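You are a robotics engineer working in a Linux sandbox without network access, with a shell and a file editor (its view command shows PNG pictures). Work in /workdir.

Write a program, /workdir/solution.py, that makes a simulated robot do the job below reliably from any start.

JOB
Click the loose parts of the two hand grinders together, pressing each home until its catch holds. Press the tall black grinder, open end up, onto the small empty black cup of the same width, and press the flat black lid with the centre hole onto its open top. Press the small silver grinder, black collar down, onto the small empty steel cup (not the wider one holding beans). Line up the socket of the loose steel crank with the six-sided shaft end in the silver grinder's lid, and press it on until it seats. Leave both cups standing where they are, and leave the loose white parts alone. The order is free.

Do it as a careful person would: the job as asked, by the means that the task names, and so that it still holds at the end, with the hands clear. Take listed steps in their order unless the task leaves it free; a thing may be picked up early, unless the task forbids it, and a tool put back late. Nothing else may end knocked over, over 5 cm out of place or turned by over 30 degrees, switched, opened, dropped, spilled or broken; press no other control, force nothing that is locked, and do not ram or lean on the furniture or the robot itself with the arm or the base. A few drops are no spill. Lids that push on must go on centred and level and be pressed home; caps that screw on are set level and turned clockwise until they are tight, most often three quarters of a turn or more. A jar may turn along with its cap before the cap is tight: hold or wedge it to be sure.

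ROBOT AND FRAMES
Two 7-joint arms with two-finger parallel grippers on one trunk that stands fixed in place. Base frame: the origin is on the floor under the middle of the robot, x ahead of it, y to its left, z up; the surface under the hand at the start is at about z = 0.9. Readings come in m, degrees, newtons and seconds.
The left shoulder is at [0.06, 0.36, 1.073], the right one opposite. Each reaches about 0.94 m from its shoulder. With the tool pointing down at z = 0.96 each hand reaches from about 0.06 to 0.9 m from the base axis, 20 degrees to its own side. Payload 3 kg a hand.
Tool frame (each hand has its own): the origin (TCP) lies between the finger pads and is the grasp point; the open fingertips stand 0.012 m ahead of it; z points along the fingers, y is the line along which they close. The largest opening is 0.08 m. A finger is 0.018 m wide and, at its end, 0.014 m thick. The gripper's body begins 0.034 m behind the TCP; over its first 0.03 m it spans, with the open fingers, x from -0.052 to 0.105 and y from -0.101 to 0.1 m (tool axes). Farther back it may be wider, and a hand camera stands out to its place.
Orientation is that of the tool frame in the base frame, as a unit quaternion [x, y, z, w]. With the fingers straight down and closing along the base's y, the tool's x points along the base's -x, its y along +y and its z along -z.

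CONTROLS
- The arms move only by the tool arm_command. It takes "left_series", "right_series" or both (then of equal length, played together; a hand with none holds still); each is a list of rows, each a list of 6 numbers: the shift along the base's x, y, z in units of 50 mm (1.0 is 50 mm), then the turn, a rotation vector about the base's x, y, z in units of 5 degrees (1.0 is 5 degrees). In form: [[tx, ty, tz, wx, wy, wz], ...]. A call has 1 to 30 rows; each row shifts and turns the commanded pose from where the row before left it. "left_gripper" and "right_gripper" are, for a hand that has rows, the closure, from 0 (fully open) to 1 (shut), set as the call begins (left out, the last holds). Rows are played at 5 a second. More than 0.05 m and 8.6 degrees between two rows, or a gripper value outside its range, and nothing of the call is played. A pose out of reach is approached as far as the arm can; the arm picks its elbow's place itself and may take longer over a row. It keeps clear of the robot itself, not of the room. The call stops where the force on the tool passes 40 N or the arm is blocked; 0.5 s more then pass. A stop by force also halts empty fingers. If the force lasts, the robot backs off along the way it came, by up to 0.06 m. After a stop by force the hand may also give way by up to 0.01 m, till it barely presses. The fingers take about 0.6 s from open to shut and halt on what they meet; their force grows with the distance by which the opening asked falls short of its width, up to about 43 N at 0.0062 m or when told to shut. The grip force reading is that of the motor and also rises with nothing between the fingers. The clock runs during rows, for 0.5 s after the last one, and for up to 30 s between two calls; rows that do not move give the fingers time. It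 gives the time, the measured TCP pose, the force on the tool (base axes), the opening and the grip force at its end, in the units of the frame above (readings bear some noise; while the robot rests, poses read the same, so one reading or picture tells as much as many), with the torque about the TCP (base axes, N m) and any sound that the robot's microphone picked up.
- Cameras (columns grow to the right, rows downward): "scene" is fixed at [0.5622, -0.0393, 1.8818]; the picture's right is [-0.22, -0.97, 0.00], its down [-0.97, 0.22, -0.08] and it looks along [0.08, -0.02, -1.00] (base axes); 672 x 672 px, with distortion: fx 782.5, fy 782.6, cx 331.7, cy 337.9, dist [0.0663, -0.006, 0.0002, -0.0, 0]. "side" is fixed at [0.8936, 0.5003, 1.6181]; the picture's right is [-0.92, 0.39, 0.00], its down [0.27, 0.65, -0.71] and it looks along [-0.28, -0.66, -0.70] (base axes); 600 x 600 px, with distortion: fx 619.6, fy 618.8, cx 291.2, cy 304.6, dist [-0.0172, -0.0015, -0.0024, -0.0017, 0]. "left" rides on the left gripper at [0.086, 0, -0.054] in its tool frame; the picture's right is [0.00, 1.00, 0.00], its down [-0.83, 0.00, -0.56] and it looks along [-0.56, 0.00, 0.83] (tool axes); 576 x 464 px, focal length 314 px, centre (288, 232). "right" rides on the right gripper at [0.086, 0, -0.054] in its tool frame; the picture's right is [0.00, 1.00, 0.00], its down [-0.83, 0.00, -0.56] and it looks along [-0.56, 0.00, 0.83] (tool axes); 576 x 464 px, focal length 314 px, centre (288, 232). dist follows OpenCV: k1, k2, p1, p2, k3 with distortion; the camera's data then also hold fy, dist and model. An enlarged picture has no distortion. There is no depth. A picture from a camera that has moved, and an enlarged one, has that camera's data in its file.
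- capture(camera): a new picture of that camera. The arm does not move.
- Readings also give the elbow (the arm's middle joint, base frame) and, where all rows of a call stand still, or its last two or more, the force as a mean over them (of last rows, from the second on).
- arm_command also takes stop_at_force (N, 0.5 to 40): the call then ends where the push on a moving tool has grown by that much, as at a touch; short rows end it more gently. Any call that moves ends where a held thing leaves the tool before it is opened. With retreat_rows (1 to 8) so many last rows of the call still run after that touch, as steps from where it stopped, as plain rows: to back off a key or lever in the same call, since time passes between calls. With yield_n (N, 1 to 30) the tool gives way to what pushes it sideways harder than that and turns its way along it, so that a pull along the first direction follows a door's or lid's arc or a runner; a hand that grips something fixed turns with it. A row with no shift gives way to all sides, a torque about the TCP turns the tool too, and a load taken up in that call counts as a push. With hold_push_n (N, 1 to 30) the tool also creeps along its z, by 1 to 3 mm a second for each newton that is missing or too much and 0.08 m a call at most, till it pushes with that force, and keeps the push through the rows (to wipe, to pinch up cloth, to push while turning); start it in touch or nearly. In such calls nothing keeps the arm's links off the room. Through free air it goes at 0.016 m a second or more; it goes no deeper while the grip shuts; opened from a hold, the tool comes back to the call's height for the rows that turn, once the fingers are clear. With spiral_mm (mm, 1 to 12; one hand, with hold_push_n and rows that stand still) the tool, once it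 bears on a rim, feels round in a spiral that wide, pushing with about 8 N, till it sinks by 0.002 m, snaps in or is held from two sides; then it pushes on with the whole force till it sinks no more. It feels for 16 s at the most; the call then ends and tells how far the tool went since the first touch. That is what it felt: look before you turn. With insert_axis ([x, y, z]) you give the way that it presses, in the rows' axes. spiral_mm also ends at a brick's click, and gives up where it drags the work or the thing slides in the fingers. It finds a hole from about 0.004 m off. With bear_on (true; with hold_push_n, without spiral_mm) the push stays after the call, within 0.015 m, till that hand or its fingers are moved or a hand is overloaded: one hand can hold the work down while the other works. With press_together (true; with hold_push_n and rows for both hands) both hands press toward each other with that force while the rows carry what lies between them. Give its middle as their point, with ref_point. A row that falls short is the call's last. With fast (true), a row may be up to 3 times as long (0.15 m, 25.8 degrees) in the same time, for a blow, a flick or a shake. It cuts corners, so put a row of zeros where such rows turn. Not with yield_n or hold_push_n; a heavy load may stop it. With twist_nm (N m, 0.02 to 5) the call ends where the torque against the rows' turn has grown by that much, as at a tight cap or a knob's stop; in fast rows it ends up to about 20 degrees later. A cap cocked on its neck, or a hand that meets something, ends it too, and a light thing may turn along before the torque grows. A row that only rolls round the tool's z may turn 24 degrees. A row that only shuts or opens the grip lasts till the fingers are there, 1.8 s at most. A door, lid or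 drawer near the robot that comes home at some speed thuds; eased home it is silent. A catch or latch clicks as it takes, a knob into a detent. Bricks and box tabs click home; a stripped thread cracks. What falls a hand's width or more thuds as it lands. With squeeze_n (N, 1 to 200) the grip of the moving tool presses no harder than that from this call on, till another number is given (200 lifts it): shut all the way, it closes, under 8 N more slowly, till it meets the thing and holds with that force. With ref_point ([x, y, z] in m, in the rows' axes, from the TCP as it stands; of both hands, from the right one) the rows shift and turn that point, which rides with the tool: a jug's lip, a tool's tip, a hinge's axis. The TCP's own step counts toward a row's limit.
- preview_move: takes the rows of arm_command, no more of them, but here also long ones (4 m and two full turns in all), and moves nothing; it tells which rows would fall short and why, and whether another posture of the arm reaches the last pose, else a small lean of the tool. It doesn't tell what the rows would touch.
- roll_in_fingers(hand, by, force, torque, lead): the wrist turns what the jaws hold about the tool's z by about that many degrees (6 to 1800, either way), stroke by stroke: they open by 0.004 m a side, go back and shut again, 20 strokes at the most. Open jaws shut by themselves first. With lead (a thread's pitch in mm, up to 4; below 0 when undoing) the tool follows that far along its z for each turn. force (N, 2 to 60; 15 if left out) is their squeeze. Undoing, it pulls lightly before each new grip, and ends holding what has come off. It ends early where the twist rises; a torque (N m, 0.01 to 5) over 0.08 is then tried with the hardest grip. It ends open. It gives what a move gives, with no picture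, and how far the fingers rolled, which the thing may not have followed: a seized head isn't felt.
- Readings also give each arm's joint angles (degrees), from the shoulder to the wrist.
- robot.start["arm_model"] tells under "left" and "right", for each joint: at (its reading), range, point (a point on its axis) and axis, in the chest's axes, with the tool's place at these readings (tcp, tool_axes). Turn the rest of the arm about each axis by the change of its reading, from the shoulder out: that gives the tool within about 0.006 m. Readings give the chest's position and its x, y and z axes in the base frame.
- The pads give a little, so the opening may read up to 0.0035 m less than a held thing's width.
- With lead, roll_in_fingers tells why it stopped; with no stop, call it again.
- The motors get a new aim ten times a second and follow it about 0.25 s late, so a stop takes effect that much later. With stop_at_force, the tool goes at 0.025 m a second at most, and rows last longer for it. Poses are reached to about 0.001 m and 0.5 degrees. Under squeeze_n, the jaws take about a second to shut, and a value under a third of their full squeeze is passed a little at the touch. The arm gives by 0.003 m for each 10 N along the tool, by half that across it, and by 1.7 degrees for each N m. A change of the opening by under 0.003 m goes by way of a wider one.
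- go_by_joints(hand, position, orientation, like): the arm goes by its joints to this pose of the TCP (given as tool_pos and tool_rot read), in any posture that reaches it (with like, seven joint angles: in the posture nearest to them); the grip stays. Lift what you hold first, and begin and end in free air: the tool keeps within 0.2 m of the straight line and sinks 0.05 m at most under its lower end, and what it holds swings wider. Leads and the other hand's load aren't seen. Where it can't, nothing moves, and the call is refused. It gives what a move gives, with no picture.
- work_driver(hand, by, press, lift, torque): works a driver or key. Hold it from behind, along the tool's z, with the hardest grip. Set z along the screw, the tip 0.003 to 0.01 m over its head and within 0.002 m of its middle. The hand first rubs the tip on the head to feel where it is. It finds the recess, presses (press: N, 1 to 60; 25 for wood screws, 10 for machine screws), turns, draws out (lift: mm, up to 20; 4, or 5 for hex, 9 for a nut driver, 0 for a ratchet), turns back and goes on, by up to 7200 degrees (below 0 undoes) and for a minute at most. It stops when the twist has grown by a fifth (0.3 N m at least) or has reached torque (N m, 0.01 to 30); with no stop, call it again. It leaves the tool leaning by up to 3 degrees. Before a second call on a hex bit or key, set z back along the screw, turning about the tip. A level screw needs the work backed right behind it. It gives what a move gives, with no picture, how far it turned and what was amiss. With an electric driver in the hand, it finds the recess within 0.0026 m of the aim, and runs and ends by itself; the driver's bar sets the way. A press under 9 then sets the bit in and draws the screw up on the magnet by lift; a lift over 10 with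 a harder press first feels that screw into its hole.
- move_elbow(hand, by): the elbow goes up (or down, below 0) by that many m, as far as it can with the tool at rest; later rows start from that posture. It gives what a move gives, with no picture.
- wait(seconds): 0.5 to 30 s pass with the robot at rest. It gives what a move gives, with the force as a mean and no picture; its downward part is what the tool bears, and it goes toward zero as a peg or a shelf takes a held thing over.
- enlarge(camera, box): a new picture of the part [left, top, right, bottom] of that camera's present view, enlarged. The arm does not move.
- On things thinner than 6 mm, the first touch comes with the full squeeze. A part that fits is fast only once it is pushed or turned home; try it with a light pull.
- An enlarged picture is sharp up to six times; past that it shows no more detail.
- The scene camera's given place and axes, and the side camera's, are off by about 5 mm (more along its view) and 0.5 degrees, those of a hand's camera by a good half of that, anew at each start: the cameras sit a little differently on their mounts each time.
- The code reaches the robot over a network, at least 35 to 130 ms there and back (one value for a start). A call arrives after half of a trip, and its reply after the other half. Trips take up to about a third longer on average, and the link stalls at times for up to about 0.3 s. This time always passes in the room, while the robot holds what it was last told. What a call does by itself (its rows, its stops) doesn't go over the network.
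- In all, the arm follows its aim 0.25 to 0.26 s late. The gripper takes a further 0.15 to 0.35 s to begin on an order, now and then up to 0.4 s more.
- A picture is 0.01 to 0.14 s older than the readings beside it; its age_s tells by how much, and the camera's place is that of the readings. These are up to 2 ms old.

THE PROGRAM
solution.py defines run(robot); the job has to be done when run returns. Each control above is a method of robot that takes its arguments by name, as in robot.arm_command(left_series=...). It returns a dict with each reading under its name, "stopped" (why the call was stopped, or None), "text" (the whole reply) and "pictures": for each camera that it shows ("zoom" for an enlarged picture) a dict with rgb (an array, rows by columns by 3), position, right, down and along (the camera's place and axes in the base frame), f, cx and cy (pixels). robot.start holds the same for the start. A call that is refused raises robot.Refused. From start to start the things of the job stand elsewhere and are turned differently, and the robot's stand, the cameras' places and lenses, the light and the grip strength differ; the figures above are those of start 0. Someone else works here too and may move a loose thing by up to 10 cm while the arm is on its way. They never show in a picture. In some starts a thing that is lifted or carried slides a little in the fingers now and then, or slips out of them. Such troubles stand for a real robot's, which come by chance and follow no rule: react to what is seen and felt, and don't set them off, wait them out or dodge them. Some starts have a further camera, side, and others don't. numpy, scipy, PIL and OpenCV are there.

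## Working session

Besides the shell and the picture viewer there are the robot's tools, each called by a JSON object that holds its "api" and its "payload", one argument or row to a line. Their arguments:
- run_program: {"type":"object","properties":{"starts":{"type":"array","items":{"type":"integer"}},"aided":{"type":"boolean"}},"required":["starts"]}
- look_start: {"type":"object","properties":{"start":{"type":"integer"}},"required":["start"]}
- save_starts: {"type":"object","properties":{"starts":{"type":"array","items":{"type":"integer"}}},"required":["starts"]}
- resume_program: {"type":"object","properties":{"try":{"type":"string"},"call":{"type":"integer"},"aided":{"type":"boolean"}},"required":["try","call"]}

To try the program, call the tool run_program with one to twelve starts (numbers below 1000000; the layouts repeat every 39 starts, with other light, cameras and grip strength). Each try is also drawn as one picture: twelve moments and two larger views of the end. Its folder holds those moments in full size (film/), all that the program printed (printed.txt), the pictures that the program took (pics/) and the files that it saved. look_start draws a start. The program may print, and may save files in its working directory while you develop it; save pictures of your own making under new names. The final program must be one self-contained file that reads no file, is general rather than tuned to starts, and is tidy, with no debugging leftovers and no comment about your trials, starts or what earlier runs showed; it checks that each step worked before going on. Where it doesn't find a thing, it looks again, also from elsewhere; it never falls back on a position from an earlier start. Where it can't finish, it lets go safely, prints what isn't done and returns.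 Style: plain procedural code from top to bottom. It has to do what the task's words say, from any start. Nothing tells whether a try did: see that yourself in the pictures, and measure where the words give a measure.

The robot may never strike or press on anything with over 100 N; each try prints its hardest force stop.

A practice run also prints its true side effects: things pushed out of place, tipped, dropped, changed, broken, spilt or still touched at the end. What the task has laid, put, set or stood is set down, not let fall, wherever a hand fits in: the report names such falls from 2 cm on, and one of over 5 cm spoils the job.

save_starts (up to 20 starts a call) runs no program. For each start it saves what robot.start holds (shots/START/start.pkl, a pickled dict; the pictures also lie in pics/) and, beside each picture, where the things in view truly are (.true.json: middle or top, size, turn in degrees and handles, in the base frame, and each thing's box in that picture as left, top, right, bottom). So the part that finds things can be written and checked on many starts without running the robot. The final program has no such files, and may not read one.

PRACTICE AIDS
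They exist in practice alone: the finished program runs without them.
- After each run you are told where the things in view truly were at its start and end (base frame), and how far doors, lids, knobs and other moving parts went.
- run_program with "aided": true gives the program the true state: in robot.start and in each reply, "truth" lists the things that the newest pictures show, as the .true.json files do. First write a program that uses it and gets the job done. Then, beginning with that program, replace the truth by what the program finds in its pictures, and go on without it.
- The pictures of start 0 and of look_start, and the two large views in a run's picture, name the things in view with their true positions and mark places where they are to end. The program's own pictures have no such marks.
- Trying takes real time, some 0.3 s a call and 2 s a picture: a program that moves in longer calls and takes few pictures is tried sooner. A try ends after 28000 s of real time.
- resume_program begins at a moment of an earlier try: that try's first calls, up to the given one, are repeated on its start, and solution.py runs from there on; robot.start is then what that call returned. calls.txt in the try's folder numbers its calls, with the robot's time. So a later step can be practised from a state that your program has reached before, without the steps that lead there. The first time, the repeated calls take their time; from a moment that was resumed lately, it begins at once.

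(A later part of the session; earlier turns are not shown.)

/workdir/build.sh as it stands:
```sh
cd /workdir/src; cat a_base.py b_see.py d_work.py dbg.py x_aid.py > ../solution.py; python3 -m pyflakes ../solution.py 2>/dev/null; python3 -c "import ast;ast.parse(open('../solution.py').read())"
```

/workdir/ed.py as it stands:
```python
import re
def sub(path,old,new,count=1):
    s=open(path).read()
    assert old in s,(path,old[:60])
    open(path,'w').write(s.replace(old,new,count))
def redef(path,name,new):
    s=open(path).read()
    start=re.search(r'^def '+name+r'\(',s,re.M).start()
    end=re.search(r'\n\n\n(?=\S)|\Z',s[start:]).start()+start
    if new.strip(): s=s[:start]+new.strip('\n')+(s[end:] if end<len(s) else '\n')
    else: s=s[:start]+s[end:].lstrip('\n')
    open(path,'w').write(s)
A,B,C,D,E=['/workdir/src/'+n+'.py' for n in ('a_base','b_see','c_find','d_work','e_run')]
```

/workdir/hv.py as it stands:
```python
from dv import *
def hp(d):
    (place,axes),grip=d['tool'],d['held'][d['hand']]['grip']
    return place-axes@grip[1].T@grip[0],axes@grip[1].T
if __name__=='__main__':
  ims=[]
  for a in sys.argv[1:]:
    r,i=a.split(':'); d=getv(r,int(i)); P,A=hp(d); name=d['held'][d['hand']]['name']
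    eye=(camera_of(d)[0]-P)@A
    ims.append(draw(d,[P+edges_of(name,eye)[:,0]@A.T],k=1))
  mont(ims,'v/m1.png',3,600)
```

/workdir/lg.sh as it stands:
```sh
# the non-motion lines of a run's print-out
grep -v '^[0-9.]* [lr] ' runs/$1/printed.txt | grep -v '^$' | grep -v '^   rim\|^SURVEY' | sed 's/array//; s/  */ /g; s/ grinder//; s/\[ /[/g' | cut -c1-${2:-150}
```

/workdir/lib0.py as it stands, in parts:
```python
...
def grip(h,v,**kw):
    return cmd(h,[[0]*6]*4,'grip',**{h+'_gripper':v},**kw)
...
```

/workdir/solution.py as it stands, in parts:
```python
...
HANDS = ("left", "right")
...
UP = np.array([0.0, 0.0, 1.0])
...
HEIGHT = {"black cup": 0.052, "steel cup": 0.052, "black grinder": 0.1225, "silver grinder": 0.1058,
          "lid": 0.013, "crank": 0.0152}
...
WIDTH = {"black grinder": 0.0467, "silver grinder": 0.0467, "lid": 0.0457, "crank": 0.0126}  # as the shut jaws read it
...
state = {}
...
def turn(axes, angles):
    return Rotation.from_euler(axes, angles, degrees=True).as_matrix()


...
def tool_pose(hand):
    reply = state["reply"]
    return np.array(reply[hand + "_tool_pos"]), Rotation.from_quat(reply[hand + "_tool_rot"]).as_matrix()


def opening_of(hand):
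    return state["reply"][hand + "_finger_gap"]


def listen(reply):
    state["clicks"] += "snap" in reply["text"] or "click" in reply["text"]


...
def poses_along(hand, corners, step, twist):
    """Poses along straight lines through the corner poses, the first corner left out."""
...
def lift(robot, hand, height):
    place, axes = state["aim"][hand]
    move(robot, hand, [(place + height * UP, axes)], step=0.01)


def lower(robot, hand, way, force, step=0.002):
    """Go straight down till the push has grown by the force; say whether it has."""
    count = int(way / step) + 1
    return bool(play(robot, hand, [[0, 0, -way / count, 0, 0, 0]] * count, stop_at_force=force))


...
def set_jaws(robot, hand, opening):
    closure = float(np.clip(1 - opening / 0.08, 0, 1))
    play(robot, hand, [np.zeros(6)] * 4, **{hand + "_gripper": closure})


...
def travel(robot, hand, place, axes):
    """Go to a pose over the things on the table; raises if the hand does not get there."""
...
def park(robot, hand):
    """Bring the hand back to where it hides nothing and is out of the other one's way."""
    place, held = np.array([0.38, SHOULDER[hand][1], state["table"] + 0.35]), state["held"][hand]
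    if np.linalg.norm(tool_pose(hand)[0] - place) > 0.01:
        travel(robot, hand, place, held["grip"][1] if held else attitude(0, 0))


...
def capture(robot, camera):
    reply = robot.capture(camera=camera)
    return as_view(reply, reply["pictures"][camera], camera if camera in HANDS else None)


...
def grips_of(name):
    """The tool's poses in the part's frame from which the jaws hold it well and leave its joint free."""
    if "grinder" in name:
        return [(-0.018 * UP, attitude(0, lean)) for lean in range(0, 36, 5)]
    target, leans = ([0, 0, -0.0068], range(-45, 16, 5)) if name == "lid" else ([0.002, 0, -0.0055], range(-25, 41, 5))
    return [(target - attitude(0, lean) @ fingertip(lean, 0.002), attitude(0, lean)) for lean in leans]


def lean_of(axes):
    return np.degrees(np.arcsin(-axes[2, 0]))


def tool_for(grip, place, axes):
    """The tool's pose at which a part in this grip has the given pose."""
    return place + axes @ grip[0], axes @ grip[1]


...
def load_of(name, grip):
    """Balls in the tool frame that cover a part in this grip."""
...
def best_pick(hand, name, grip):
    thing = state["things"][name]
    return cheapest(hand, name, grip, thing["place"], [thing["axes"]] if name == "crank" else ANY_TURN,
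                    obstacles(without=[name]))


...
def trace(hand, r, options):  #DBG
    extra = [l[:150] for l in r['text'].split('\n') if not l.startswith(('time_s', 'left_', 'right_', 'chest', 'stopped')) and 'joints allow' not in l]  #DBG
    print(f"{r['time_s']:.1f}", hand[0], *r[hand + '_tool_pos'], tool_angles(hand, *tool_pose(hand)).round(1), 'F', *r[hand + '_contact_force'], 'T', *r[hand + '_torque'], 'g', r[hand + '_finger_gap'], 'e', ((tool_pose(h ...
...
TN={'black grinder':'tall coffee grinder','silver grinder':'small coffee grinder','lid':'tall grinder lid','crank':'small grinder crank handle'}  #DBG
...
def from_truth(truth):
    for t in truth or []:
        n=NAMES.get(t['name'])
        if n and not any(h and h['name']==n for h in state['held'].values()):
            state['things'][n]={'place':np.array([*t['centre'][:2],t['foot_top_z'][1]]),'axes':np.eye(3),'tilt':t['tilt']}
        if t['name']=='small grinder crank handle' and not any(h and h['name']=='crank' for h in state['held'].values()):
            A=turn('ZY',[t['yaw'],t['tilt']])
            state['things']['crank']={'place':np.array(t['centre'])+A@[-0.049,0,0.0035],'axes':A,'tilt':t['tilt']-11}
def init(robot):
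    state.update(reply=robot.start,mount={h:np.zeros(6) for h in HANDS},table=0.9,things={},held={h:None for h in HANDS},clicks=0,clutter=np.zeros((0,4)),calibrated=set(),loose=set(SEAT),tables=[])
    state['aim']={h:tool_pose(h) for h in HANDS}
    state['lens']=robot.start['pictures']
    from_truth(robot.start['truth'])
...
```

{"api": "run_program", "payload": {
  "starts": [14,2],
  "aided": true
}}

```text
start 14: the program ran to its end; ended at 2534 s after 1757 calls; force stops 0; side effects: none; picture: runs/018_start14/film.png
truly, at the start (base frame, m): tall grinder catch cup middle [0.585, -0.051, 0.926], turned -86.0 degrees; tall coffee grinder middle [0.71, -0.04, 0.973], turned 90.0 degrees; small grinder catch cup middle [0.915, -0.173, 0.926], turned 168.0 degrees; small grinder hex drive middle [0.69, -0.3, 0.998], turned 90.0 degrees; small grinder lid middle [0.69, -0.3, 1.0], turned 90.0 degrees; small coffee grinder middle [0.69, -0.3, 0.961], turned 90.0 degrees; small grinder crank handle middle [0.56, -0.181, 0.902], turned 90.0 degrees; small grinder crank knob middle [0.56, -0.13, 0.923], turned to -0.0 degrees (shut 0.0, open 360.0); tall grinder shaft middle [0.71, -0.04, 0.957], turned to -0.0 degrees (shut 0.0, open 360.0); plunger middle [0.599, 0.405, 1.023], turned 110.0 degrees; tall grinder lid middle [0.67, 0.23, 0.906], turned 90.0 degrees; glass succulent planter middle [0.59, -0.61, 0.942], turned 90.0 degrees; coffee press middle [0.59, 0.43, 0.986], turned 110.0 degrees
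truly, at the end (base frame, m): tall grinder catch cup middle [0.585, -0.051, 0.926], turned -86.0 degrees; tall coffee grinder middle [0.585, -0.051, 1.002], turned 102.0 degrees; small grinder catch cup middle [0.914, -0.174, 0.926], turned 168.0 degrees; small grinder hex drive middle [0.914, -0.174, 1.027], turned 102.0 degrees; plunger middle [0.599, 0.405, 1.023], turned 110.0 degrees; coffee press middle [0.59, 0.43, 0.986], turned 110.0 degrees; tall grinder lid middle [0.585, -0.051, 1.055], turned 54.0 degrees
truly, parts that move: small grinder crank knob turns from 0 (shut) to 360 (open) degrees: -0 at the start, -0 to 0.1 on the way, 0.1 at the end; tall grinder shaft turns from 0 (shut) to 360 (open) degrees: -0 at the start, -0 to -0 on the way, 0 at the end; tall grinder burr spring slides from 0 (shut) to 2 (open) mm: 0 at the start, 0 to 0 on the way, 0 at the end; kitchen scale tare button slides from 0 (shut) to 2 (open) mm: -0 at the start, -0 to -0 on the way, -0 at the end; small grinder shaft turns from 0 (shut) to 360 (open) degrees: -0 at the start, -0.1 to -0 on the way, -0.1 at the end

start 2: the program crashed; ended at 336 s after 181 calls; force stops 0; side effects: none; picture: runs/018_start2/film.png
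truly, at the start (base frame, m): tall grinder catch cup middle [0.894, 0.157, 0.926], turned -88.0 degrees; tall coffee grinder middle [0.76, 0.06, 0.973], turned 90.0 degrees; small grinder catch cup middle [0.881, -0.245, 0.926], turned -164.0 degrees; small grinder hex drive middle [0.74, -0.2, 0.998], turned 90.0 degrees; small grinder lid middle [0.74, -0.2, 1.0], turned 90.0 degrees; tall grinder shaft middle [0.76, 0.06, 0.957], turned to -0.0 degrees (shut 0.0, open 360.0); small grinder crank knob middle [0.61, -0.03, 0.923], turned to -0.0 degrees (shut 0.0, open 360.0); small coffee grinder middle [0.74, -0.2, 0.961], turned 90.0 degrees; plunger middle [0.649, 0.505, 1.023], turned 110.0 degrees; small grinder crank handle middle [0.61, -0.081, 0.902], turned 90.0 degrees; tall grinder lid middle [0.72, 0.33, 0.906], turned 90.0 degrees; glass succulent planter middle [0.64, -0.51, 0.942], turned 90.0 degrees
truly, at the end (base frame, m): tall grinder catch cup middle [0.893, 0.157, 0.926], turned -88.0 degrees; tall coffee grinder middle [0.893, 0.157, 1.002], turned 102.0 degrees; small grinder catch cup middle [0.881, -0.245, 0.926], turned -164.0 degrees; small grinder hex drive middle [0.881, -0.245, 1.027], turned 90.0 degrees; plunger middle [0.649, 0.505, 1.023], turned 110.0 degrees; coffee press middle [0.64, 0.53, 0.986], turned 110.0 degrees; glass succulent planter middle [0.64, -0.51, 0.942], turned 90.0 degrees
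truly, parts that move: tall grinder shaft turns from 0 (shut) to 360 (open) degrees: -0 at the start, -0 to -0 on the way, -0 at the end; small grinder crank knob turns from 0 (shut) to 360 (open) degrees: -0 at the start, -0.1 to -0 on the way, -0 at the end; kitchen scale tare button slides from 0 (shut) to 2 (open) mm: -0 at the start, -0 to -0 on the way, -0 at the end; tall grinder burr spring slides from 0 (shut) to 2 (open) mm: 0 at the start, 0 to 0 on the way, 0 at the end; small grinder shaft turns from 0 (shut) to 360 (open) degrees: -0 at the start, -0 to -0 on the way, 0 at the end
.8 -2.7]   
316.0 r 0.6102 -0.1258 0.922 [ 90.2  -0.  -24. ] F 0.0 0.4 -0.1 T 0.0 0.02 -0.02 g 0.0131 e [ 1.2  0.8 -2.7] {'right_gripper': 1.0}  
   grip crank 51 tip [ 1.14  0.24 -0.03] turn [ 0.1 -0.  -0.1] 0.47 0.32 [('TRUE', array([48.9,  0.1, -3.9]), 90.0, 11)]
318.7 r 0.6112 -0.1258 0.9522 [ 90.2  -0.  -24. ] F -0.3 -0.4 -0.7 T -0.01 0.01 0.03 g 0.0 e [0. 0. 0.]  stopped in row 6 (right hand): the held thing left the tool; the commanded pose is now the measured one 
ERR the crank slipped out of the fingers
322.7 r 0.3792 -0.3602 1.2489 [0.1 0.  0.1] F 0.7 0.0 1.3 T 0.0 0.01 -0.02 g 0.0 e [-0.8 -0.2 -0.7]   
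324.9 l 0.3808 0.359 1.2495 [-0.2  0.1  0. ] F -0.1 -0.6 0.5 T -0.01 -0.01 -0.04 g 0.0801 e [ 0.8 -1.   0. ] {'left_gripper': 0.0}  
327.2 l 0.5023 0.36 1.2701 [-15.4   0.4  -0.1] F 0.0 -0.6 0.4 T -0.01 0.03 0.06 g 0.0801 e [2.3 0.  0.1]   
329.6 l 0.3805 0.36 1.249 [-0.5  0.   0. ] F 1.5 0.8 0.1 T -0.01 0.05 -0.02 g 0.0801 e [ 0.5  0.  -0.6]   
331.6 r 0.379 -0.3604 1.2489 [0.2 0.  0.1] F -0.1 -0.3 0.4 T -0.05 -0.04 -0.01 g 0.08 e [-1.  -0.4 -0.7] {'right_gripper': 0.0}  
333.8 r 0.4997 -0.3596 1.2694 [14.9 -0.2  0. ] F -0.1 -0.4 0.9 T -0.01 0.0 -0.04 g 0.08 e [-0.3  0.4 -0.6]   
336.2 r 0.3792 -0.3589 1.2504 [-0.1  0.   0. ] F 0.7 0.2 0.1 T -0.01 0.01 0.03 g 0.08 e [-0.8  1.1  0.8]   
SURVEY {'black cup': ([0.893, 0.157, 0.952], 0), 'steel cup': ([0.881, -0.245, 0.952], 0), 'black grinder': ([0.893, 0.157, 1.052], 0), 'lid': ([0.893, 0.157, 1.058], None), 'silver grinder': ([0.881, -0.245, 1.035], None)}
Traceback (most recent call last):
  File "solution.py", line 1137, in run
    if not any(state['held'].values()): fetch(robot,next_choice())
                                                    ~~~~~~~~~~~^^
  File "solution.py", line 832, in next_choice
    costs = [best_choice()]
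             ~~~~~~~~~~~^^
  File "solution.py", line 812, in best_choice
    choices = [plan(name) for name in sorted(state["loose"]) if SEAT[name] not in state["loose"]]
               ~~~~^^^^^^
  File "solution.py", line 790, in plan
    cost, pick = best_pick(hand, name, grip)
                 ~~~~~~~~~^^^^^^^^^^^^^^^^^^
  File "solution.py", line 768, in best_pick
    thing = state["things"][name]
            ~~~~~~~~~~~~~~~^^^^^^
KeyError: 'crank'
```

```bash
cd /workdir; sh lg.sh 018_start2 140 | grep -v "^ top\|^ cal\|^Trace\|^ File" | head -70; echo =====; sh lg.sh 018_start14 140 | grep -v "^ top\|^ cal" | head -75
```

```text
PLAN black left 35 20 81 None
 again black 18 [0.85 -0.38 0. ] 0.0 0.5 0.35
 grip black 19 tip [-0.18 -0.12 0.53] turn [-0.1 0.3 0. ] 0.62 0.31 [('TRUE', ([-0.5, -0. , -48.8]), 90.0, 0)]
 grip black 20 tip [-0.25 0.08 -0.06] turn [-0.1 0.3 0. ] 0.62 0.59 [('TRUE', ([-0.7, 0.1, -49.1]), 102.0, 0)]
 again black cup 21 [-0.11 -0.14 0. ] 0.0 0.33 0.27
FEEL black [-0. -0. 0.] [-0.2 -0.1 1.8]
PRESS 12 [893.5 157.5 1033.2] 1
DONE black
PLAN lid left -30 31 61 None
 again lid 26 [-0.12 0.09 0. ] 0.0 0.73 0.63
 grip lid 27 tip [0.16 0.26 -0.02] turn [-0.1 -0.1 -0.1] 0.65 0.36 [('TRUE', ([0.7, 0.2, -5.5]), 90.0, 0)]
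 grip lid 28 tip [-0.88 0.07 -7.24] turn [-0. 0.5 0. ] 0.73 0.12 [('TRUE', ([-0.8, -0.4, -13.5]), -39.0, 1)]
SLID
 grip lid 29 tip [0.06 0.01 -0.08] turn [-0. -0.2 -0. ] 0.73 0.73 [('TRUE', ([-0.1, 0. , -6.3]), -39.0, 0)]
 again black 30 [-0.31 -0.09 0. ] 0.0 0.41 0.26
FEEL lid [-0. -0. 0.] [-0.6 0.3 2.3]
PRESS 8 [892.8 157.2 1073.2] 1
DONE lid
PLAN silver right 30 13 30 None
 again silver 42 [0.46 0.09 0. ] 0.0 0.54 0.36
 grip silver 43 tip [-0.02 -0.15 0.82] turn [-0.1 0.1 -0.1] 0.55 0.28 [('TRUE', ([0.1, -0.3, -44.4]), 90.0, 0)]
 grip silver 44 tip [-0.05 0.03 -0.05] turn [-0. 0. 0.1] 0.58 0.57 [('TRUE', ([0.1, -0.3, -44.7]), 90.0, 0)]
 again steel cup 45 [-0.24 0.08 0. ] 0.0 0.46 0.42
FEEL silver [-0. -0. 0.] [-0.1 -0. -0.1]
DONE silver
PLAN crank right 30 17 17 None
 shaft 30.1 0.78 [90.0]
 crank [610.24 -128.34 914.79] [90.2 11. 0. ] 0.73
 crank [610.11 -128.22 915.19] [90.1 11. -0. ] 0.66
 again crank 50 [-0.34 -0.68 0. ] 0.1 0.65 0.41
 grip crank 51 tip [1.14 0.24 -0.03] turn [0.1 -0. -0.1] 0.47 0.32 [('TRUE', ([48.9, 0.1, -3.9]), 90.0, 11)]
ERR the crank slipped out of the fingers
 if not any(state['held'].values()): fetch(robot,next_choice())
 ~~~~~~~~~~~^^
 costs = [best_choice()]
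 ~~~~~~~~~~~^^
 choices = [plan(name) for name in sorted(state["loose"]) if SEAT[name] not in state["loose"]]
 ~~~~^^^^^^
 cost, pick = best_pick(hand, name, grip)
 ~~~~~~~~~^^^^^^^^^^^^^^^^^^
 thing = state["things"][name]
 ~~~~~~~~~~~~~~~^^^^^^
KeyError: 'crank'
=====
PLAN black right 0 1 68 None
 again black 18 [0.61 0.24 0. ] 0.0 0.58 0.48
 grip black 19 tip [0.84 -0.24 -0.78] turn [-0.2 -0.1 0.1] 0.6 0.48 [('TRUE', ([-0.1, -0.7, -49.5]), 90.0, 0)]
 grip black 20 tip [0.34 -0.23 -1.9 ] turn [-0.1 0.8 0. ] 0.71 0.63 [('TRUE', ([-0.3, -0.5, -50.3]), 102.0, 0)]
 again black cup 21 [0.36 -0.27 0. ] 0.0 0.49 0.27
FEEL black [-0. -0. 0.] [0.5 -0.1 16.5]
FEEL black [-0.2 -0. 0. ] [0.5 -0.2 16.5]
FEEL black [-0.3 0.1 0. ] [0. -0.5 16.4]
FEEL black [-0.3 0.3 0. ] [-0.2 1.5 16.5]
FEEL black [-0.3 0.2 0. ] [-0.6 0.7 1.9]
PRESS 12 [585.8 -49.7 1035.8] 1
DONE black
PLAN lid left -20 12 67 None
 again lid 33 [-0.06 0.31 0. ] 0.0 0.78 0.53
 grip lid 34 tip [-0.03 -0.12 0.11] turn [-0. -0.1 0. ] 0.73 0.62 [('TRUE', ([-0.2, -0.1, -6. ]), 90.0, 0)]
 grip lid 35 tip [0.29 0.01 -0.22] turn [0. -0.7 0. ] 0.64 0.62 [('TRUE', ([-0.3, -0.2, -6.3]), 54.0, 0)]
 again black 36 [-0.04 -0.19 0. ] 0.0 0.47 0.37
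FEEL lid [-0. -0. 0.] [0.4 -0.5 1.8]
PRESS 8 [585.7 -49.5 1067.3] 0
LEFT lid [0.6 -0.5 1.8]
HOME lid [1.9 -0.8 7. ] True
DONE lid
PLAN silver right 35 24 56 None
 again silver 41 [1.11 0.47 0. ] 0.0 0.57 0.38
 grip silver 42 tip [0.59 0.59 0.06] turn [0.2 0.3 -0. ] 0.51 0.29 [('TRUE', ([-0.1, 0.2, -44.8]), 90.0, 0)]
 grip silver 43 tip [-0.47 0.01 -0.04] turn [0. 0.5 -0. ] 0.59 0.56 [('TRUE', ([0. , 0.1, -45.4]), 102.0, 0)]
 again steel cup 44 [-0.25 0.23 0. ] 0.0 0.53 0.39
FEEL silver [-0. -0. 0.] [0.4 -1.2 15.6]
FEEL silver [-0. -0. 0.] [0.1 -1.2 15.3]
FEEL silver [-0. -0. 0.] [0.3 -0.5 -0.3]
DONE silver
PLAN crank right 35 33 33 None
 shaft -17.2 0.59 [102.0]
 crank [560.21 -228.24 914.79] [90.2 11. -0. ] 0.77
 crank [560.14 -228.25 915.12] [90.2 11. 0. ] 0.73
 again crank 49 [-0.38 -0.01 0. ] 0.2 0.62 0.46
 grip crank 50 tip [1.25 0.36 0.05] turn [-0. -0. 0.2] 0.38 0.2 [('TRUE', ([48.9, 0.8, -3.9]), 91.0, 12)]
 grip crank 51 tip [1.15 0.24 0.01] turn [0.1 0.1 -0.1] 0.47 0.37 [('TRUE', ([48.3, 0.5, -3.9]), -16.0, 3)]
SLID
 grip crank 52 tip [0.99 0.02 -0.12] turn [0.2 -0.1 0. ] 0.49 0.47 [('TRUE', ([47.7, 0.6, -4.3]), -16.0, 3)]
 again silver 53 [0.03 0.17 0. ] 0.0 0.36 0.34
FEEL crank [-0. -0. 0.] [-0.8 -0.5 11.2]
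FEEL crank [0.1 -0. 0. ] [-0.1 0.4 10.9]
FEEL crank [0.2 -0.2 0. ] [-0.2 -1.8 11. ]
FEEL crank [0.2 -0.2 0. ] [0.3 0.3 10.6]
FEEL crank [0.1 -0.4 0. ] [1. 0.3 8.8]
FEEL crank [0.1 -0.4 0. ] [0.5 -0.3 9. ]
FEEL crank [-0.2 -0.3 0. ] [-0.5 -0.4 11. ]
FEEL crank [-0.6 0.5 0. ] [0.8 0.1 8.9]
FEEL crank [-0.7 0.5 0. ] [-0.9 0.6 11. ]
FEEL crank [0.1 -0.7 0. ] [0.4 -1.4 10.9]
FEEL crank [-0. -0.5 0. ] [0.7 -1.1 11. ]
FEEL crank [0.1 1. 0. ] [0.4 0.2 10.6]
FEEL crank [0.1 1.1 0. ] [-0.2 1.1 10.9]
FEEL crank [-0.1 -0.6 0. ] [0.8 -0.7 8.8]
 grip crank 54 tip [18.03 -0.45 -1.54] turn [0.1 1. -0.2] 0.42 0.31 [('TRUE', ([47.6, 0.3, -6.5]), -17.0, 4)]
SLID
 grip crank 55 tip [-21.04 0.27 1.33] turn [0.1 2.6 0. ] 0.47 0.4 [('TRUE', ([28.8, 1.1, -4.1]), 43.0, 4)]
 again silver 56 [-0.52 0.25 0. ] 0.0 0.37 0.33
FEEL crank [-0. -0. 0.] [-0.1 -0.8 10. ]
FEEL crank [-0. 0.1 0. ] [0.3 -0.5 9.7]
FEEL crank [-0.1 0.2 0. ] [-0.3 -0.1 10. ]
FEEL crank [0.2 0.4 0. ] [0.5 -0.9 9.9]
FEEL crank [0.2 0.4 0. ] [0.4 -0.5 9.9]
FEEL crank [0.2 0.5 0. ] [-0. 0. 9.8]
FEEL crank [0.3 0.6 0. ] [0.7 -1.2 9.8]
FEEL crank [0.3 0.6 0. ] [0.6 -0.6 9.8]
FEEL crank [0.2 0.6 0. ] [0.3 0.3 10. ]
FEEL crank [-0.5 0.7 0. ] [0.1 -0.4 10. ]
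FEEL crank [-0.5 0.7 0. ] [0.4 0.4 10.1]
FEEL crank [-0.6 0.6 0. ] [-0.7 -1.4 10.1]
FEEL crank [-0.6 0.6 0. ] [-0.9 0.2 10.1]
FEEL crank [-0.3 0.9 0. ] [0.5 0.2 10. ]
 grip crank 57 tip [-1.69 -0.08 -0.02] turn [0.2 1.6 -0.3] 0.46 0.31 [('TRUE', ([29.2, 1.1, -5.6]), 44.0, 5)]
SLID
```

```bash
cd /workdir && python3 hv.py 018_start14:50 018_start14:51 018_start14:54 018_start2:27 018_start2:28 018_start2:51; f(){ sed 's/stopped in row/row/; s/: the force on the tool changed.*got//' | cut -c1-190; }; awk '/FEEL lid/,/DONE lid/' runs/018_start14/printed.txt | f; awk '/again crank 49/{f=1} f' runs/018_start14/printed.txt | head -24 | f; awk '/again crank 50/{f=1} f' runs/018_start2/printed.txt | head -12 | f
```

```text
FEEL lid [-0. -0.  0.] [ 0.4 -0.5  1.8]
234.4 l 0.5857 -0.0495 1.0673 [-107.7    0.2   20.4] F -0.5 -0.2 2.0 T 0.01 0.03 0.03 g 0.0461 e [ 1.5 -1.7  0. ] {'stop_at_force': 8} row 4 (left hand) 
PRESS 8 [ 585.7  -49.5 1067.3] 0
LEFT lid [ 0.6 -0.5  1.8]
236.2 l 0.5857 -0.0495 1.0669 [-107.7    0.2   20.4] F -0.7 0.1 -0.4 T -0.03 0.0 -0.03 g 0.0662 e [ 1.5 -1.7 -0.4] {'left_gripper': 0.17875000000000008}  ['heard: snap']
237.7 l 0.5848 -0.0494 1.0867 [-107.7    0.2   20.4] F 0.9 1.2 0.0 T -0.01 0.03 -0.03 g 0.0662 e [ 0.6 -1.6 -0.6]   
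239.9 l 0.5849 -0.0494 1.0866 [-107.6    0.2   20.7] F 0.9 -0.1 -0.7 T 0.04 0.03 -0.01 g 0.0002 e [ 0.7 -1.6 -0.7] {'left_gripper': 1.0}  
241.1 l 0.5871 -0.0503 1.0805 [-107.6    0.2   20.7] F 0.6 -0.6 0.1 T 0.01 0.04 -0.01 g 0.0002 e [ 0.9 -2.3 -0.6]   
242.4 l 0.5871 -0.0488 1.0806 [-107.6    0.2   20.7] F -0.2 -0.8 -0.6 T 0.01 -0.01 0.0 g 0.0002 e [ 1.1 -1.4 -0.6]   
243.8 l 0.5873 -0.0487 1.0808 [-107.6    0.2   20.7] F 0.2 0.1 -0.1 T 0.0 -0.01 0.01 g 0.0002 e [ 1.5 -1.5 -0.6]   
245.2 l 0.5866 -0.0484 1.082 [-107.6    0.2   20.7] F 0.3 -0.8 -0.5 T 0.0 0.01 -0.01 g 0.0002 e [ 1.1 -1.4  0.6]   
246.6 l 0.5867 -0.0485 1.0808 [-107.6    0.2   20.7] F 0.6 -0.1 0.6 T -0.01 0.03 0.01 g 0.0002 e [ 1.3 -1.6 -0.4]   
247.9 l 0.5854 -0.0494 1.0806 [-107.6    0.2   20.7] F -0.1 0.3 0.2 T -0.01 0.05 -0.01 g 0.0002 e [ 0.1 -2.6 -0.7]   
249.3 l 0.5876 -0.0483 1.0803 [-107.6    0.2   20.7] F -0.1 -1.0 -0.4 T -0.01 -0.01 0.0 g 0.0002 e [ 2.1 -1.8 -1.1]   
HOME lid [ 1.9 -0.8  7. ] True
251.1 l 0.5869 -0.048 1.1109 [-107.6    0.2   20.7] F -0.5 -0.4 0.4 T 0.0 0.03 -0.04 g 0.0002 e [ 1.4 -1.5 -0.5]   
DONE lid
   again crank 49 [-0.38 -0.01  0.  ] 0.2 0.62 0.46
385.5 r 0.5611 -0.2293 0.9256 [ 90.2   0.  -28.9] F -0.6 -0.8 0.3 T 0.0 0.0 0.0 g 0.0325 e [ 1.  -2.3 -2.6] {'stop_at_force': 6}  
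386.6 r 0.5605 -0.2297 0.9215 [ 90.2  -0.  -28.8] F -0.2 -1.3 0.2 T 0.02 -0.02 -0.03 g 0.0325 e [ 0.4 -2.7 -1.7]   
388.0 r 0.5608 -0.2294 0.9221 [ 90.2  -0.  -28.8] F 0.3 0.7 -0.3 T -0.05 0.0 -0.04 g 0.0325 e [ 0.8 -3.  -1.6]   
389.4 r 0.5601 -0.2288 0.9218 [ 90.2  -0.  -28.8] F 0.6 -0.3 -0.1 T 0.02 -0.02 -0.05 g 0.0325 e [ 0.2 -3.  -2.1]   
390.8 r 0.561 -0.2279 0.9223 [ 90.2  -0.  -28.8] F -0.5 -0.1 0.5 T 0.02 -0.02 -0.03 g 0.0325 e [ 1.1 -2.6 -2. ]   
392.1 r 0.5601 -0.2287 0.9218 [ 90.2  -0.  -28.8] F 0.5 0.7 -0.4 T -0.03 0.01 -0.01 g 0.0325 e [ 0.4 -3.6 -2.7]   
393.5 r 0.5603 -0.2283 0.9231 [ 90.2  -0.  -28.8] F 0.1 -0.7 0.3 T -0.01 0.02 0.0 g 0.0325 e [ 0.6 -3.6 -1.8]   
394.9 r 0.5609 -0.2276 0.9218 [ 90.2  -0.  -28.8] F -0.7 0.6 0.2 T -0.01 -0.01 -0.02 g 0.0325 e [ 1.3 -3.2 -3.1]   
396.6 r 0.5609 -0.2276 0.9218 [ 90.1   0.1 -28.9] F 0.0 -0.5 -0.4 T 0.06 -0.04 0.01 g 0.0129 e [ 1.3 -3.2 -3.1] {'right_gripper': 1.0}  
   grip crank 50 tip [1.25 0.36 0.05] turn [-0.  -0.   0.2] 0.38 0.2 [('TRUE', array([48.9,  0.8, -3.9]), 91.0, 12)]
398.7 r 0.5594 -0.2271 0.9533 [ 90.2  -0.  -28.8] F -0.2 0.4 -1.2 T -0.05 0.01 0.02 g 0.0129 e [-0.2 -2.7 -1.6]   
403.7 r 0.9151 -0.177 1.0847 [-17.3   0.5 -39.8] F -0.5 0.1 0.3 T 0.02 0.02 0.0 g 0.0128 e [ 0.7 -3.9 -2.3]   
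   grip crank 51 tip [1.15 0.24 0.01] turn [ 0.1  0.1 -0.1] 0.47 0.37 [('TRUE', array([48.3,  0.5, -3.9]), -16.0, 3)]
SLID
405.5 r 0.9135 -0.176 1.084 [-17.3   0.  -39.9] F 0.2 0.4 0.4 T -0.01 0.02 0.0 g 0.0128 e [ 0.3 -3.1 -3. ]   
   grip crank 52 tip [ 0.99  0.02 -0.12] turn [ 0.2 -0.1  0. ] 0.49 0.47 [('TRUE', array([47.7,  0.6, -4.3]), -16.0, 3)]
   again silver grinder 53 [0.03 0.17 0.  ] 0.0 0.36 0.34
407.8 r 0.9131 -0.1761 1.0587 [-17.3   0.  -39.9] F 0.3 -0.6 -0.6 T 0.01 0.02 0.0 g 0.0128 e [-0.1 -3.2 -2.3]   
409.1 r 0.9132 -0.1749 1.0584 [-17.3   0.  -39.9] F 0.1 0.2 -0.3 T -0.01 0.01 0.04 g 0.0128 e [-0.1 -2.7 -3.2]   
410.5 r 0.9131 -0.1751 1.0595 [-17.3   0.  -39.9] F -0.9 -0.6 -1.0 T 0.04 0.02 -0.02 g 0.0128 e [-0.2 -3.4 -2.8]   
411.9 r 0.9127 -0.1752 1.0605 [-17.3   0.  -39.9] F 0.1 0.4 -1.1 T -0.01 0.1 0.0 g 0.0128 e [-0.6 -4.  -2.1]   
413.2 r 0.9125 -0.174 1.0604 [-17.3   0.  -39.9] F 0.4 0.8 -0.7 T 0.01 0.02 0.01 g 0.0128 e [-0.9 -3.4 -2.4]   
414.6 r 0.9126 -0.1738 1.0604 [-17.3   0.  -39.9] F -0.3 -0.2 -0.7 T 0.02 0.02 -0.03 g 0.0128 e [-1.  -3.5 -2.5]   
   again crank 50 [-0.34 -0.68  0.  ] 0.1 0.65 0.41
307.1 r 0.6116 -0.1259 0.9263 [ 90.2  -0.  -24. ] F -0.3 -0.7 -0.4 T 0.03 -0.01 0.0 g 0.0325 e [ 1.5 -0.1 -1.4] {'stop_at_force': 6}  
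308.3 r 0.6114 -0.1256 0.9214 [ 90.2  -0.  -24. ] F -0.2 0.9 -0.1 T -0.01 -0.02 0.02 g 0.0325 e [ 1.3  0.2 -1.8]   
309.7 r 0.6113 -0.1245 0.922 [ 90.2  -0.  -24. ] F -0.1 -0.5 0.5 T 0.02 0.0 -0.02 g 0.0325 e [ 1.5  1.3 -1.7]   
311.1 r 0.6112 -0.125 0.9223 [ 90.2  -0.  -24. ] F 0.5 0.0 -0.9 T -0.02 0.0 0.02 g 0.0325 e [ 1.7  1.2 -1.7]   
312.6 r 0.6109 -0.125 0.9213 [ 90.2  -0.  -24. ] F -0.3 0.4 0.3 T 0.0 -0.01 0.01 g 0.0325 e [ 1.7  1.4 -2.9]   
314.0 r 0.6102 -0.1258 0.922 [ 90.2  -0.  -24. ] F 0.1 -0.7 -0.2 T 0.02 0.02 -0.01 g 0.0325 e [ 1.2  0.8 -2.7]   
316.0 r 0.6102 -0.1258 0.922 [ 90.2  -0.  -24. ] F 0.0 0.4 -0.1 T 0.0 0.02 -0.02 g 0.0131 e [ 1.2  0.8 -2.7] {'right_gripper': 1.0}  
   grip crank 51 tip [ 1.14  0.24 -0.03] turn [ 0.1 -0.  -0.1] 0.47 0.32 [('TRUE', array([48.9,  0.1, -3.9]), 90.0, 11)]
318.7 r 0.6112 -0.1258 0.9522 [ 90.2  -0.  -24. ] F -0.3 -0.4 -0.7 T -0.01 0.01 0.03 g 0.0 e [0. 0. 0.]  row 6 (right hand): the held thing left the tool; the commanded pose is now the measu
ERR the crank slipped out of the fingers
322.7 r 0.3792 -0.3602 1.2489 [0.1 0.  0.1] F 0.7 0.0 1.3 T 0.0 0.01 -0.02 g 0.0 e [-0.8 -0.2 -0.7]   
```

View /workdir/v/m1.png

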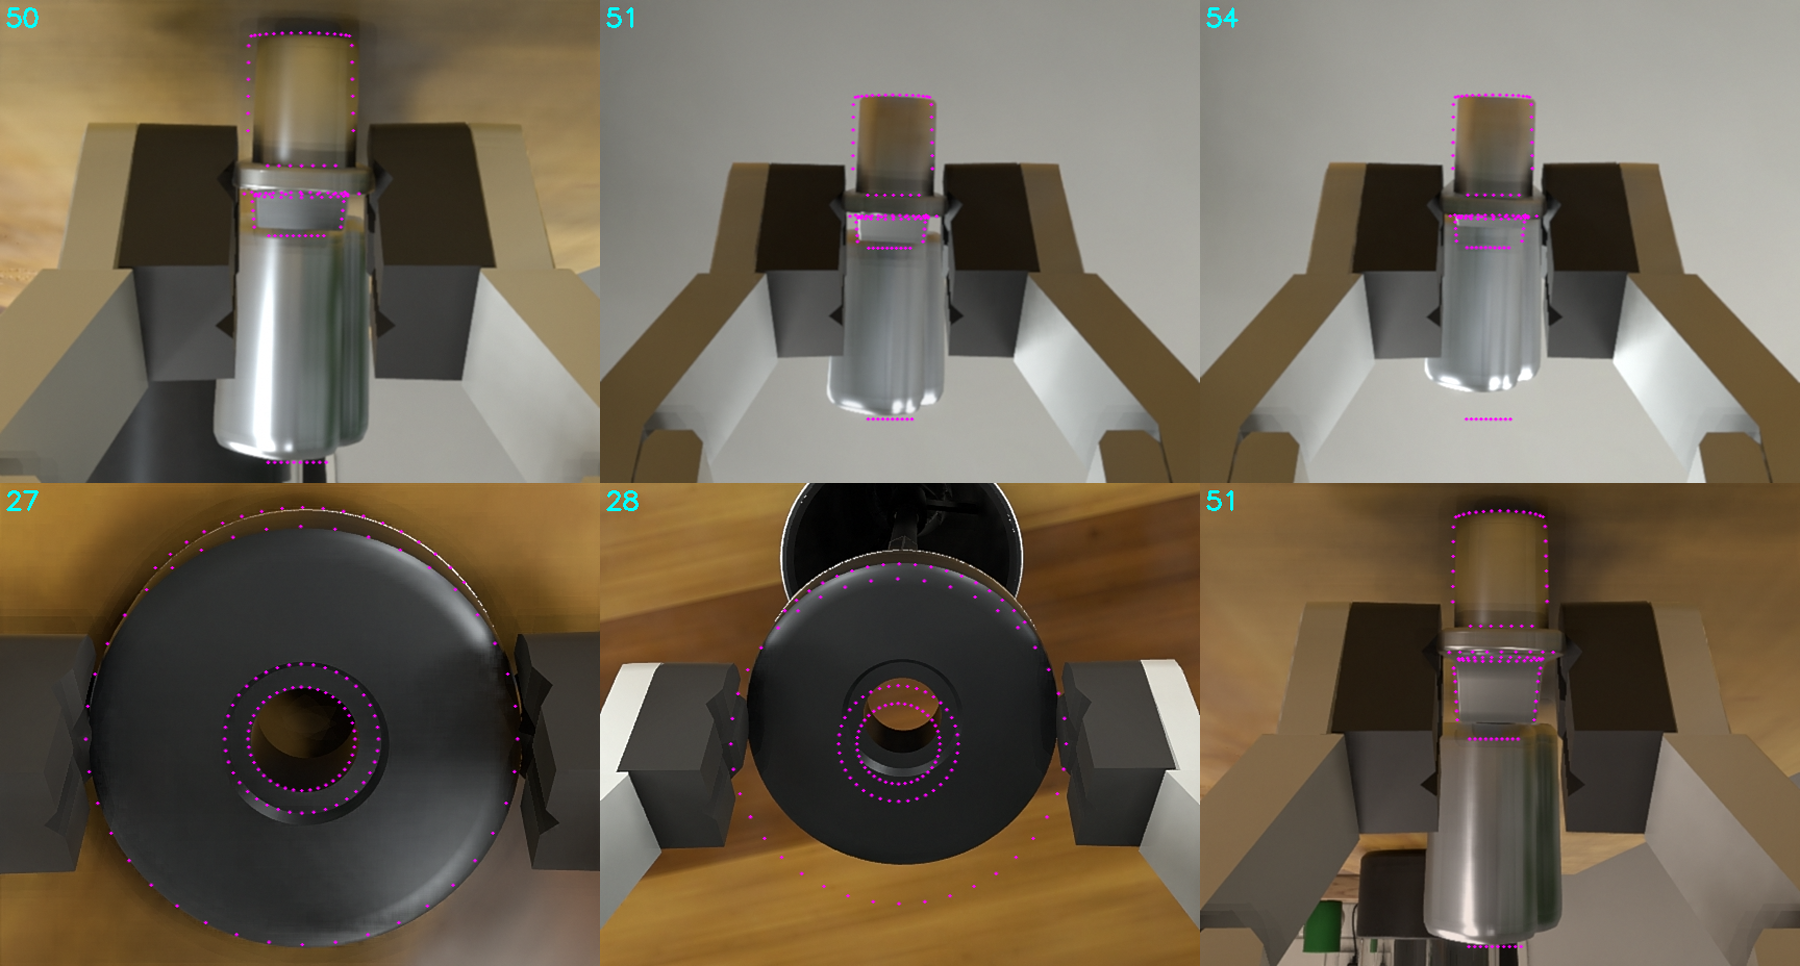

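```bash
cd /workdir && python3 - <<'EOF'
from ed import *
redef(A,'play','''
def play(robot, hand, rows, **options):
    """Play rows of [shift, turn] and keep track of the pose commanded; return why they were stopped, if so."""
    rows = np.array(rows, float)
    for part in np.split(rows, range(30, len(rows), 30)):
        reply = robot.arm_command(**{hand + "_series": (part / [0.05, 0.05, 0.05, 5, 5, 5]).tolist()}, **options)
        state["reply"], stopped = reply, reply["stopped"]
        listen(reply)
        place, axes = state["aim"][hand]
        for row in part:
            place, axes = place + row[:3], Rotation.from_rotvec(row[3:], degrees=True).as_matrix() @ axes
        state["aim"][hand] = place, axes
        trace(hand, reply, options)  #DBG
        if stopped or "hold_push_n" in options:
            touched = not stopped or "changed by" in stopped
            state["aim"][hand] = tool_pose(hand)[0], axes if touched else tool_pose(hand)[1]
        if stopped:
            return stopped
    return None
''')
redef(A,'move','''
def move(robot, hand, corners, step=0.035):
    """Move along straight lines through the corner poses; the last row is short, so that it ends true."""
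    last, rows = state["aim"][hand], []
    for pose in poses_along(hand, [last] + corners, step, 7.5):
        rows.append(np.r_[pose[0] - last[0], Rotation.from_matrix(pose[1] @ last[1].T).as_rotvec(degrees=True)])
        last = pose
    stopped = play(robot, hand, rows[:-1] + [0.85 * rows[-1], 0.15 * rows[-1], np.zeros(6)])
    place, axes = state["aim"][hand]
    state["aim"][hand] = place + 0.4 * (tool_pose(hand)[0] - place), axes
    return stopped
''')
redef(A,'settle','''
def settle(robot, hand, place, axes, point=np.zeros(3)):
    """Go to the pose, again and again, till a point of the tool truly stands over its place."""
    move(robot, hand, [(place, axes)], step=0.01)
    for _ in range(7):
        now, now_axes = tool_pose(hand)
        aim = place + (axes - now_axes) @ point
        if np.linalg.norm((now - aim)[:2]) < 0.0004:
            return
        move(robot, hand, [(aim + 0.003 * UP, axes), (aim, axes)], step=0.01)
''')
redef(D,'press','''
def press(robot, hand, clicks, forces, way):
    """Press straight down, harder each time, till more than so many clicks have been heard."""
    for force in forces:
        lower(robot, hand, way + 0.0006 * force, force)
        print("PRESS", force, (tool_pose(hand)[0] * 1000).round(1), state["clicks"] - clicks)  #DBG
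        if state["clicks"] > clicks:
            return True
    return False
''')
EOF
cat > src/x_t4.py <<'EOF'
def peek(robot,hand):
    r=robot.capture(camera=hand); listen(r); state['truth']=r.get('truth'); return state['truth']
def rel(hand,name,truth):
    p,A=tool_pose(hand)
    for t in truth:
        if t['name']==TN[name]: return np.array(t['centre'])-p,t['tilt'],np.array(t['centre'])
    return np.full(3,np.nan),None,np.full(3,np.nan)
def run(robot):
    init(robot)
    for h in HANDS: park(robot,h)
    from_truth(robot.capture(camera='scene')['truth'])
    T=state['things']
    g=T['black grinder']['place']
    for n,o in (('silver grinder',(-.02,-.26)),('lid',(-.04,.27)),('crank',(-.15,-.188))):
        T.setdefault(n,{'place':np.array([g[0]+o[0],g[1]+o[1],0.9+HEIGHT[n]]),'axes':turn('ZY',[90,11.4]) if n=='crank' else np.eye(3)})
    T['crank']={'place':np.array([g[0]-.15,g[1]-.188,0.9152]),'axes':turn('ZY',[90,11.4])}
    state['clutter']=np.array([[g[0]-0.111,g[1]+0.445,0.055,1.125],[g[0]-0.12,g[1]-0.57,0.056,0.983],[g[0]+0.24,g[1]+0.16,0.03,0.96]])
    for name,hand,want in (('black grinder','left',10),('lid','left',-20),('silver grinder','right',0),('crank','right',0)):
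      try:
        park(robot,HANDS[hand=='left'])
        opts=[(best_pick(hand,name,gr),gr) for gr in grips_of(name)]
        (c,axes),grip=min(opts,key=lambda o:o[0][0]+0.4*abs(lean_of(o[1][1])-want))
        if axes is None: print('Q',name,'no grip'); continue
        th=T[name]; place,A=tool_for(grip,th['place'],axes)
        travel(robot,hand,place+0.045*UP,A); set_jaws(robot,hand,WIDTH[name]+0.02)
        r=rel(hand,name,peek(robot,hand))
        if np.linalg.norm((r[2]-th['place'])[:2]-([0,0.047] if name=='crank' else 0))>0.005: print('Q',name,'MOVED',r[2],th['place']); continue
        move(robot,hand,[(place,A)],step=0.01); set_jaws(robot,hand,0)
        state['held'][hand]={'name':name,'grip':grip,'balls':load_of(name,grip)}; del T[name]
        r0=rel(hand,name,peek(robot,hand)); out=[]
        for tag,off in (('lift',[0,0,0.03]),('carry',[-0.1,0.05*np.sign(-place[1]),0.17]),('back',[0,0,0.02])):
            t0=state['reply']['time_s']
            st=move(robot,hand,[(place+[0,0,0.17],A)]*(tag!='lift')+[(place+off,A)],step=0.035 if tag!='lift' else 0.01)
            r=rel(hand,name,peek(robot,hand))
            out.append(f"{tag} {((r[0]-r0[0])*1000).round().astype(int).tolist()} {r[1]}" if opening_of(hand)>0.005 else f"{tag} OUT at {(tool_pose(hand)[0]-place).round(3)}")
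            if opening_of(hand)<0.005: break
        if opening_of(hand)>0.005:
            lower(robot,hand,0.025,3); set_jaws(robot,hand,WIDTH[name]+0.02); lift(robot,hand,0.04)
        else:
            state['held'][hand]=None; lift(robot,hand,0.04); park(robot,hand); tr=robot.capture(camera='scene')['truth']
            out.append(str([(t['centre'],t['yaw'],t['tilt']) for t in tr if t['name']==TN[name]])+str(th['place']))
        state['held'][hand]=None; T[name]=th
        print('Q',name[:6],round(lean_of(grip[1])),' | '.join(out))
      except Exception as e: print('Q',name,'ERR',e); break
    print(' '*3000)
EOF
sh build.sh; cat src/x_t4.py >> solution.py
```

```text
(no output)
```

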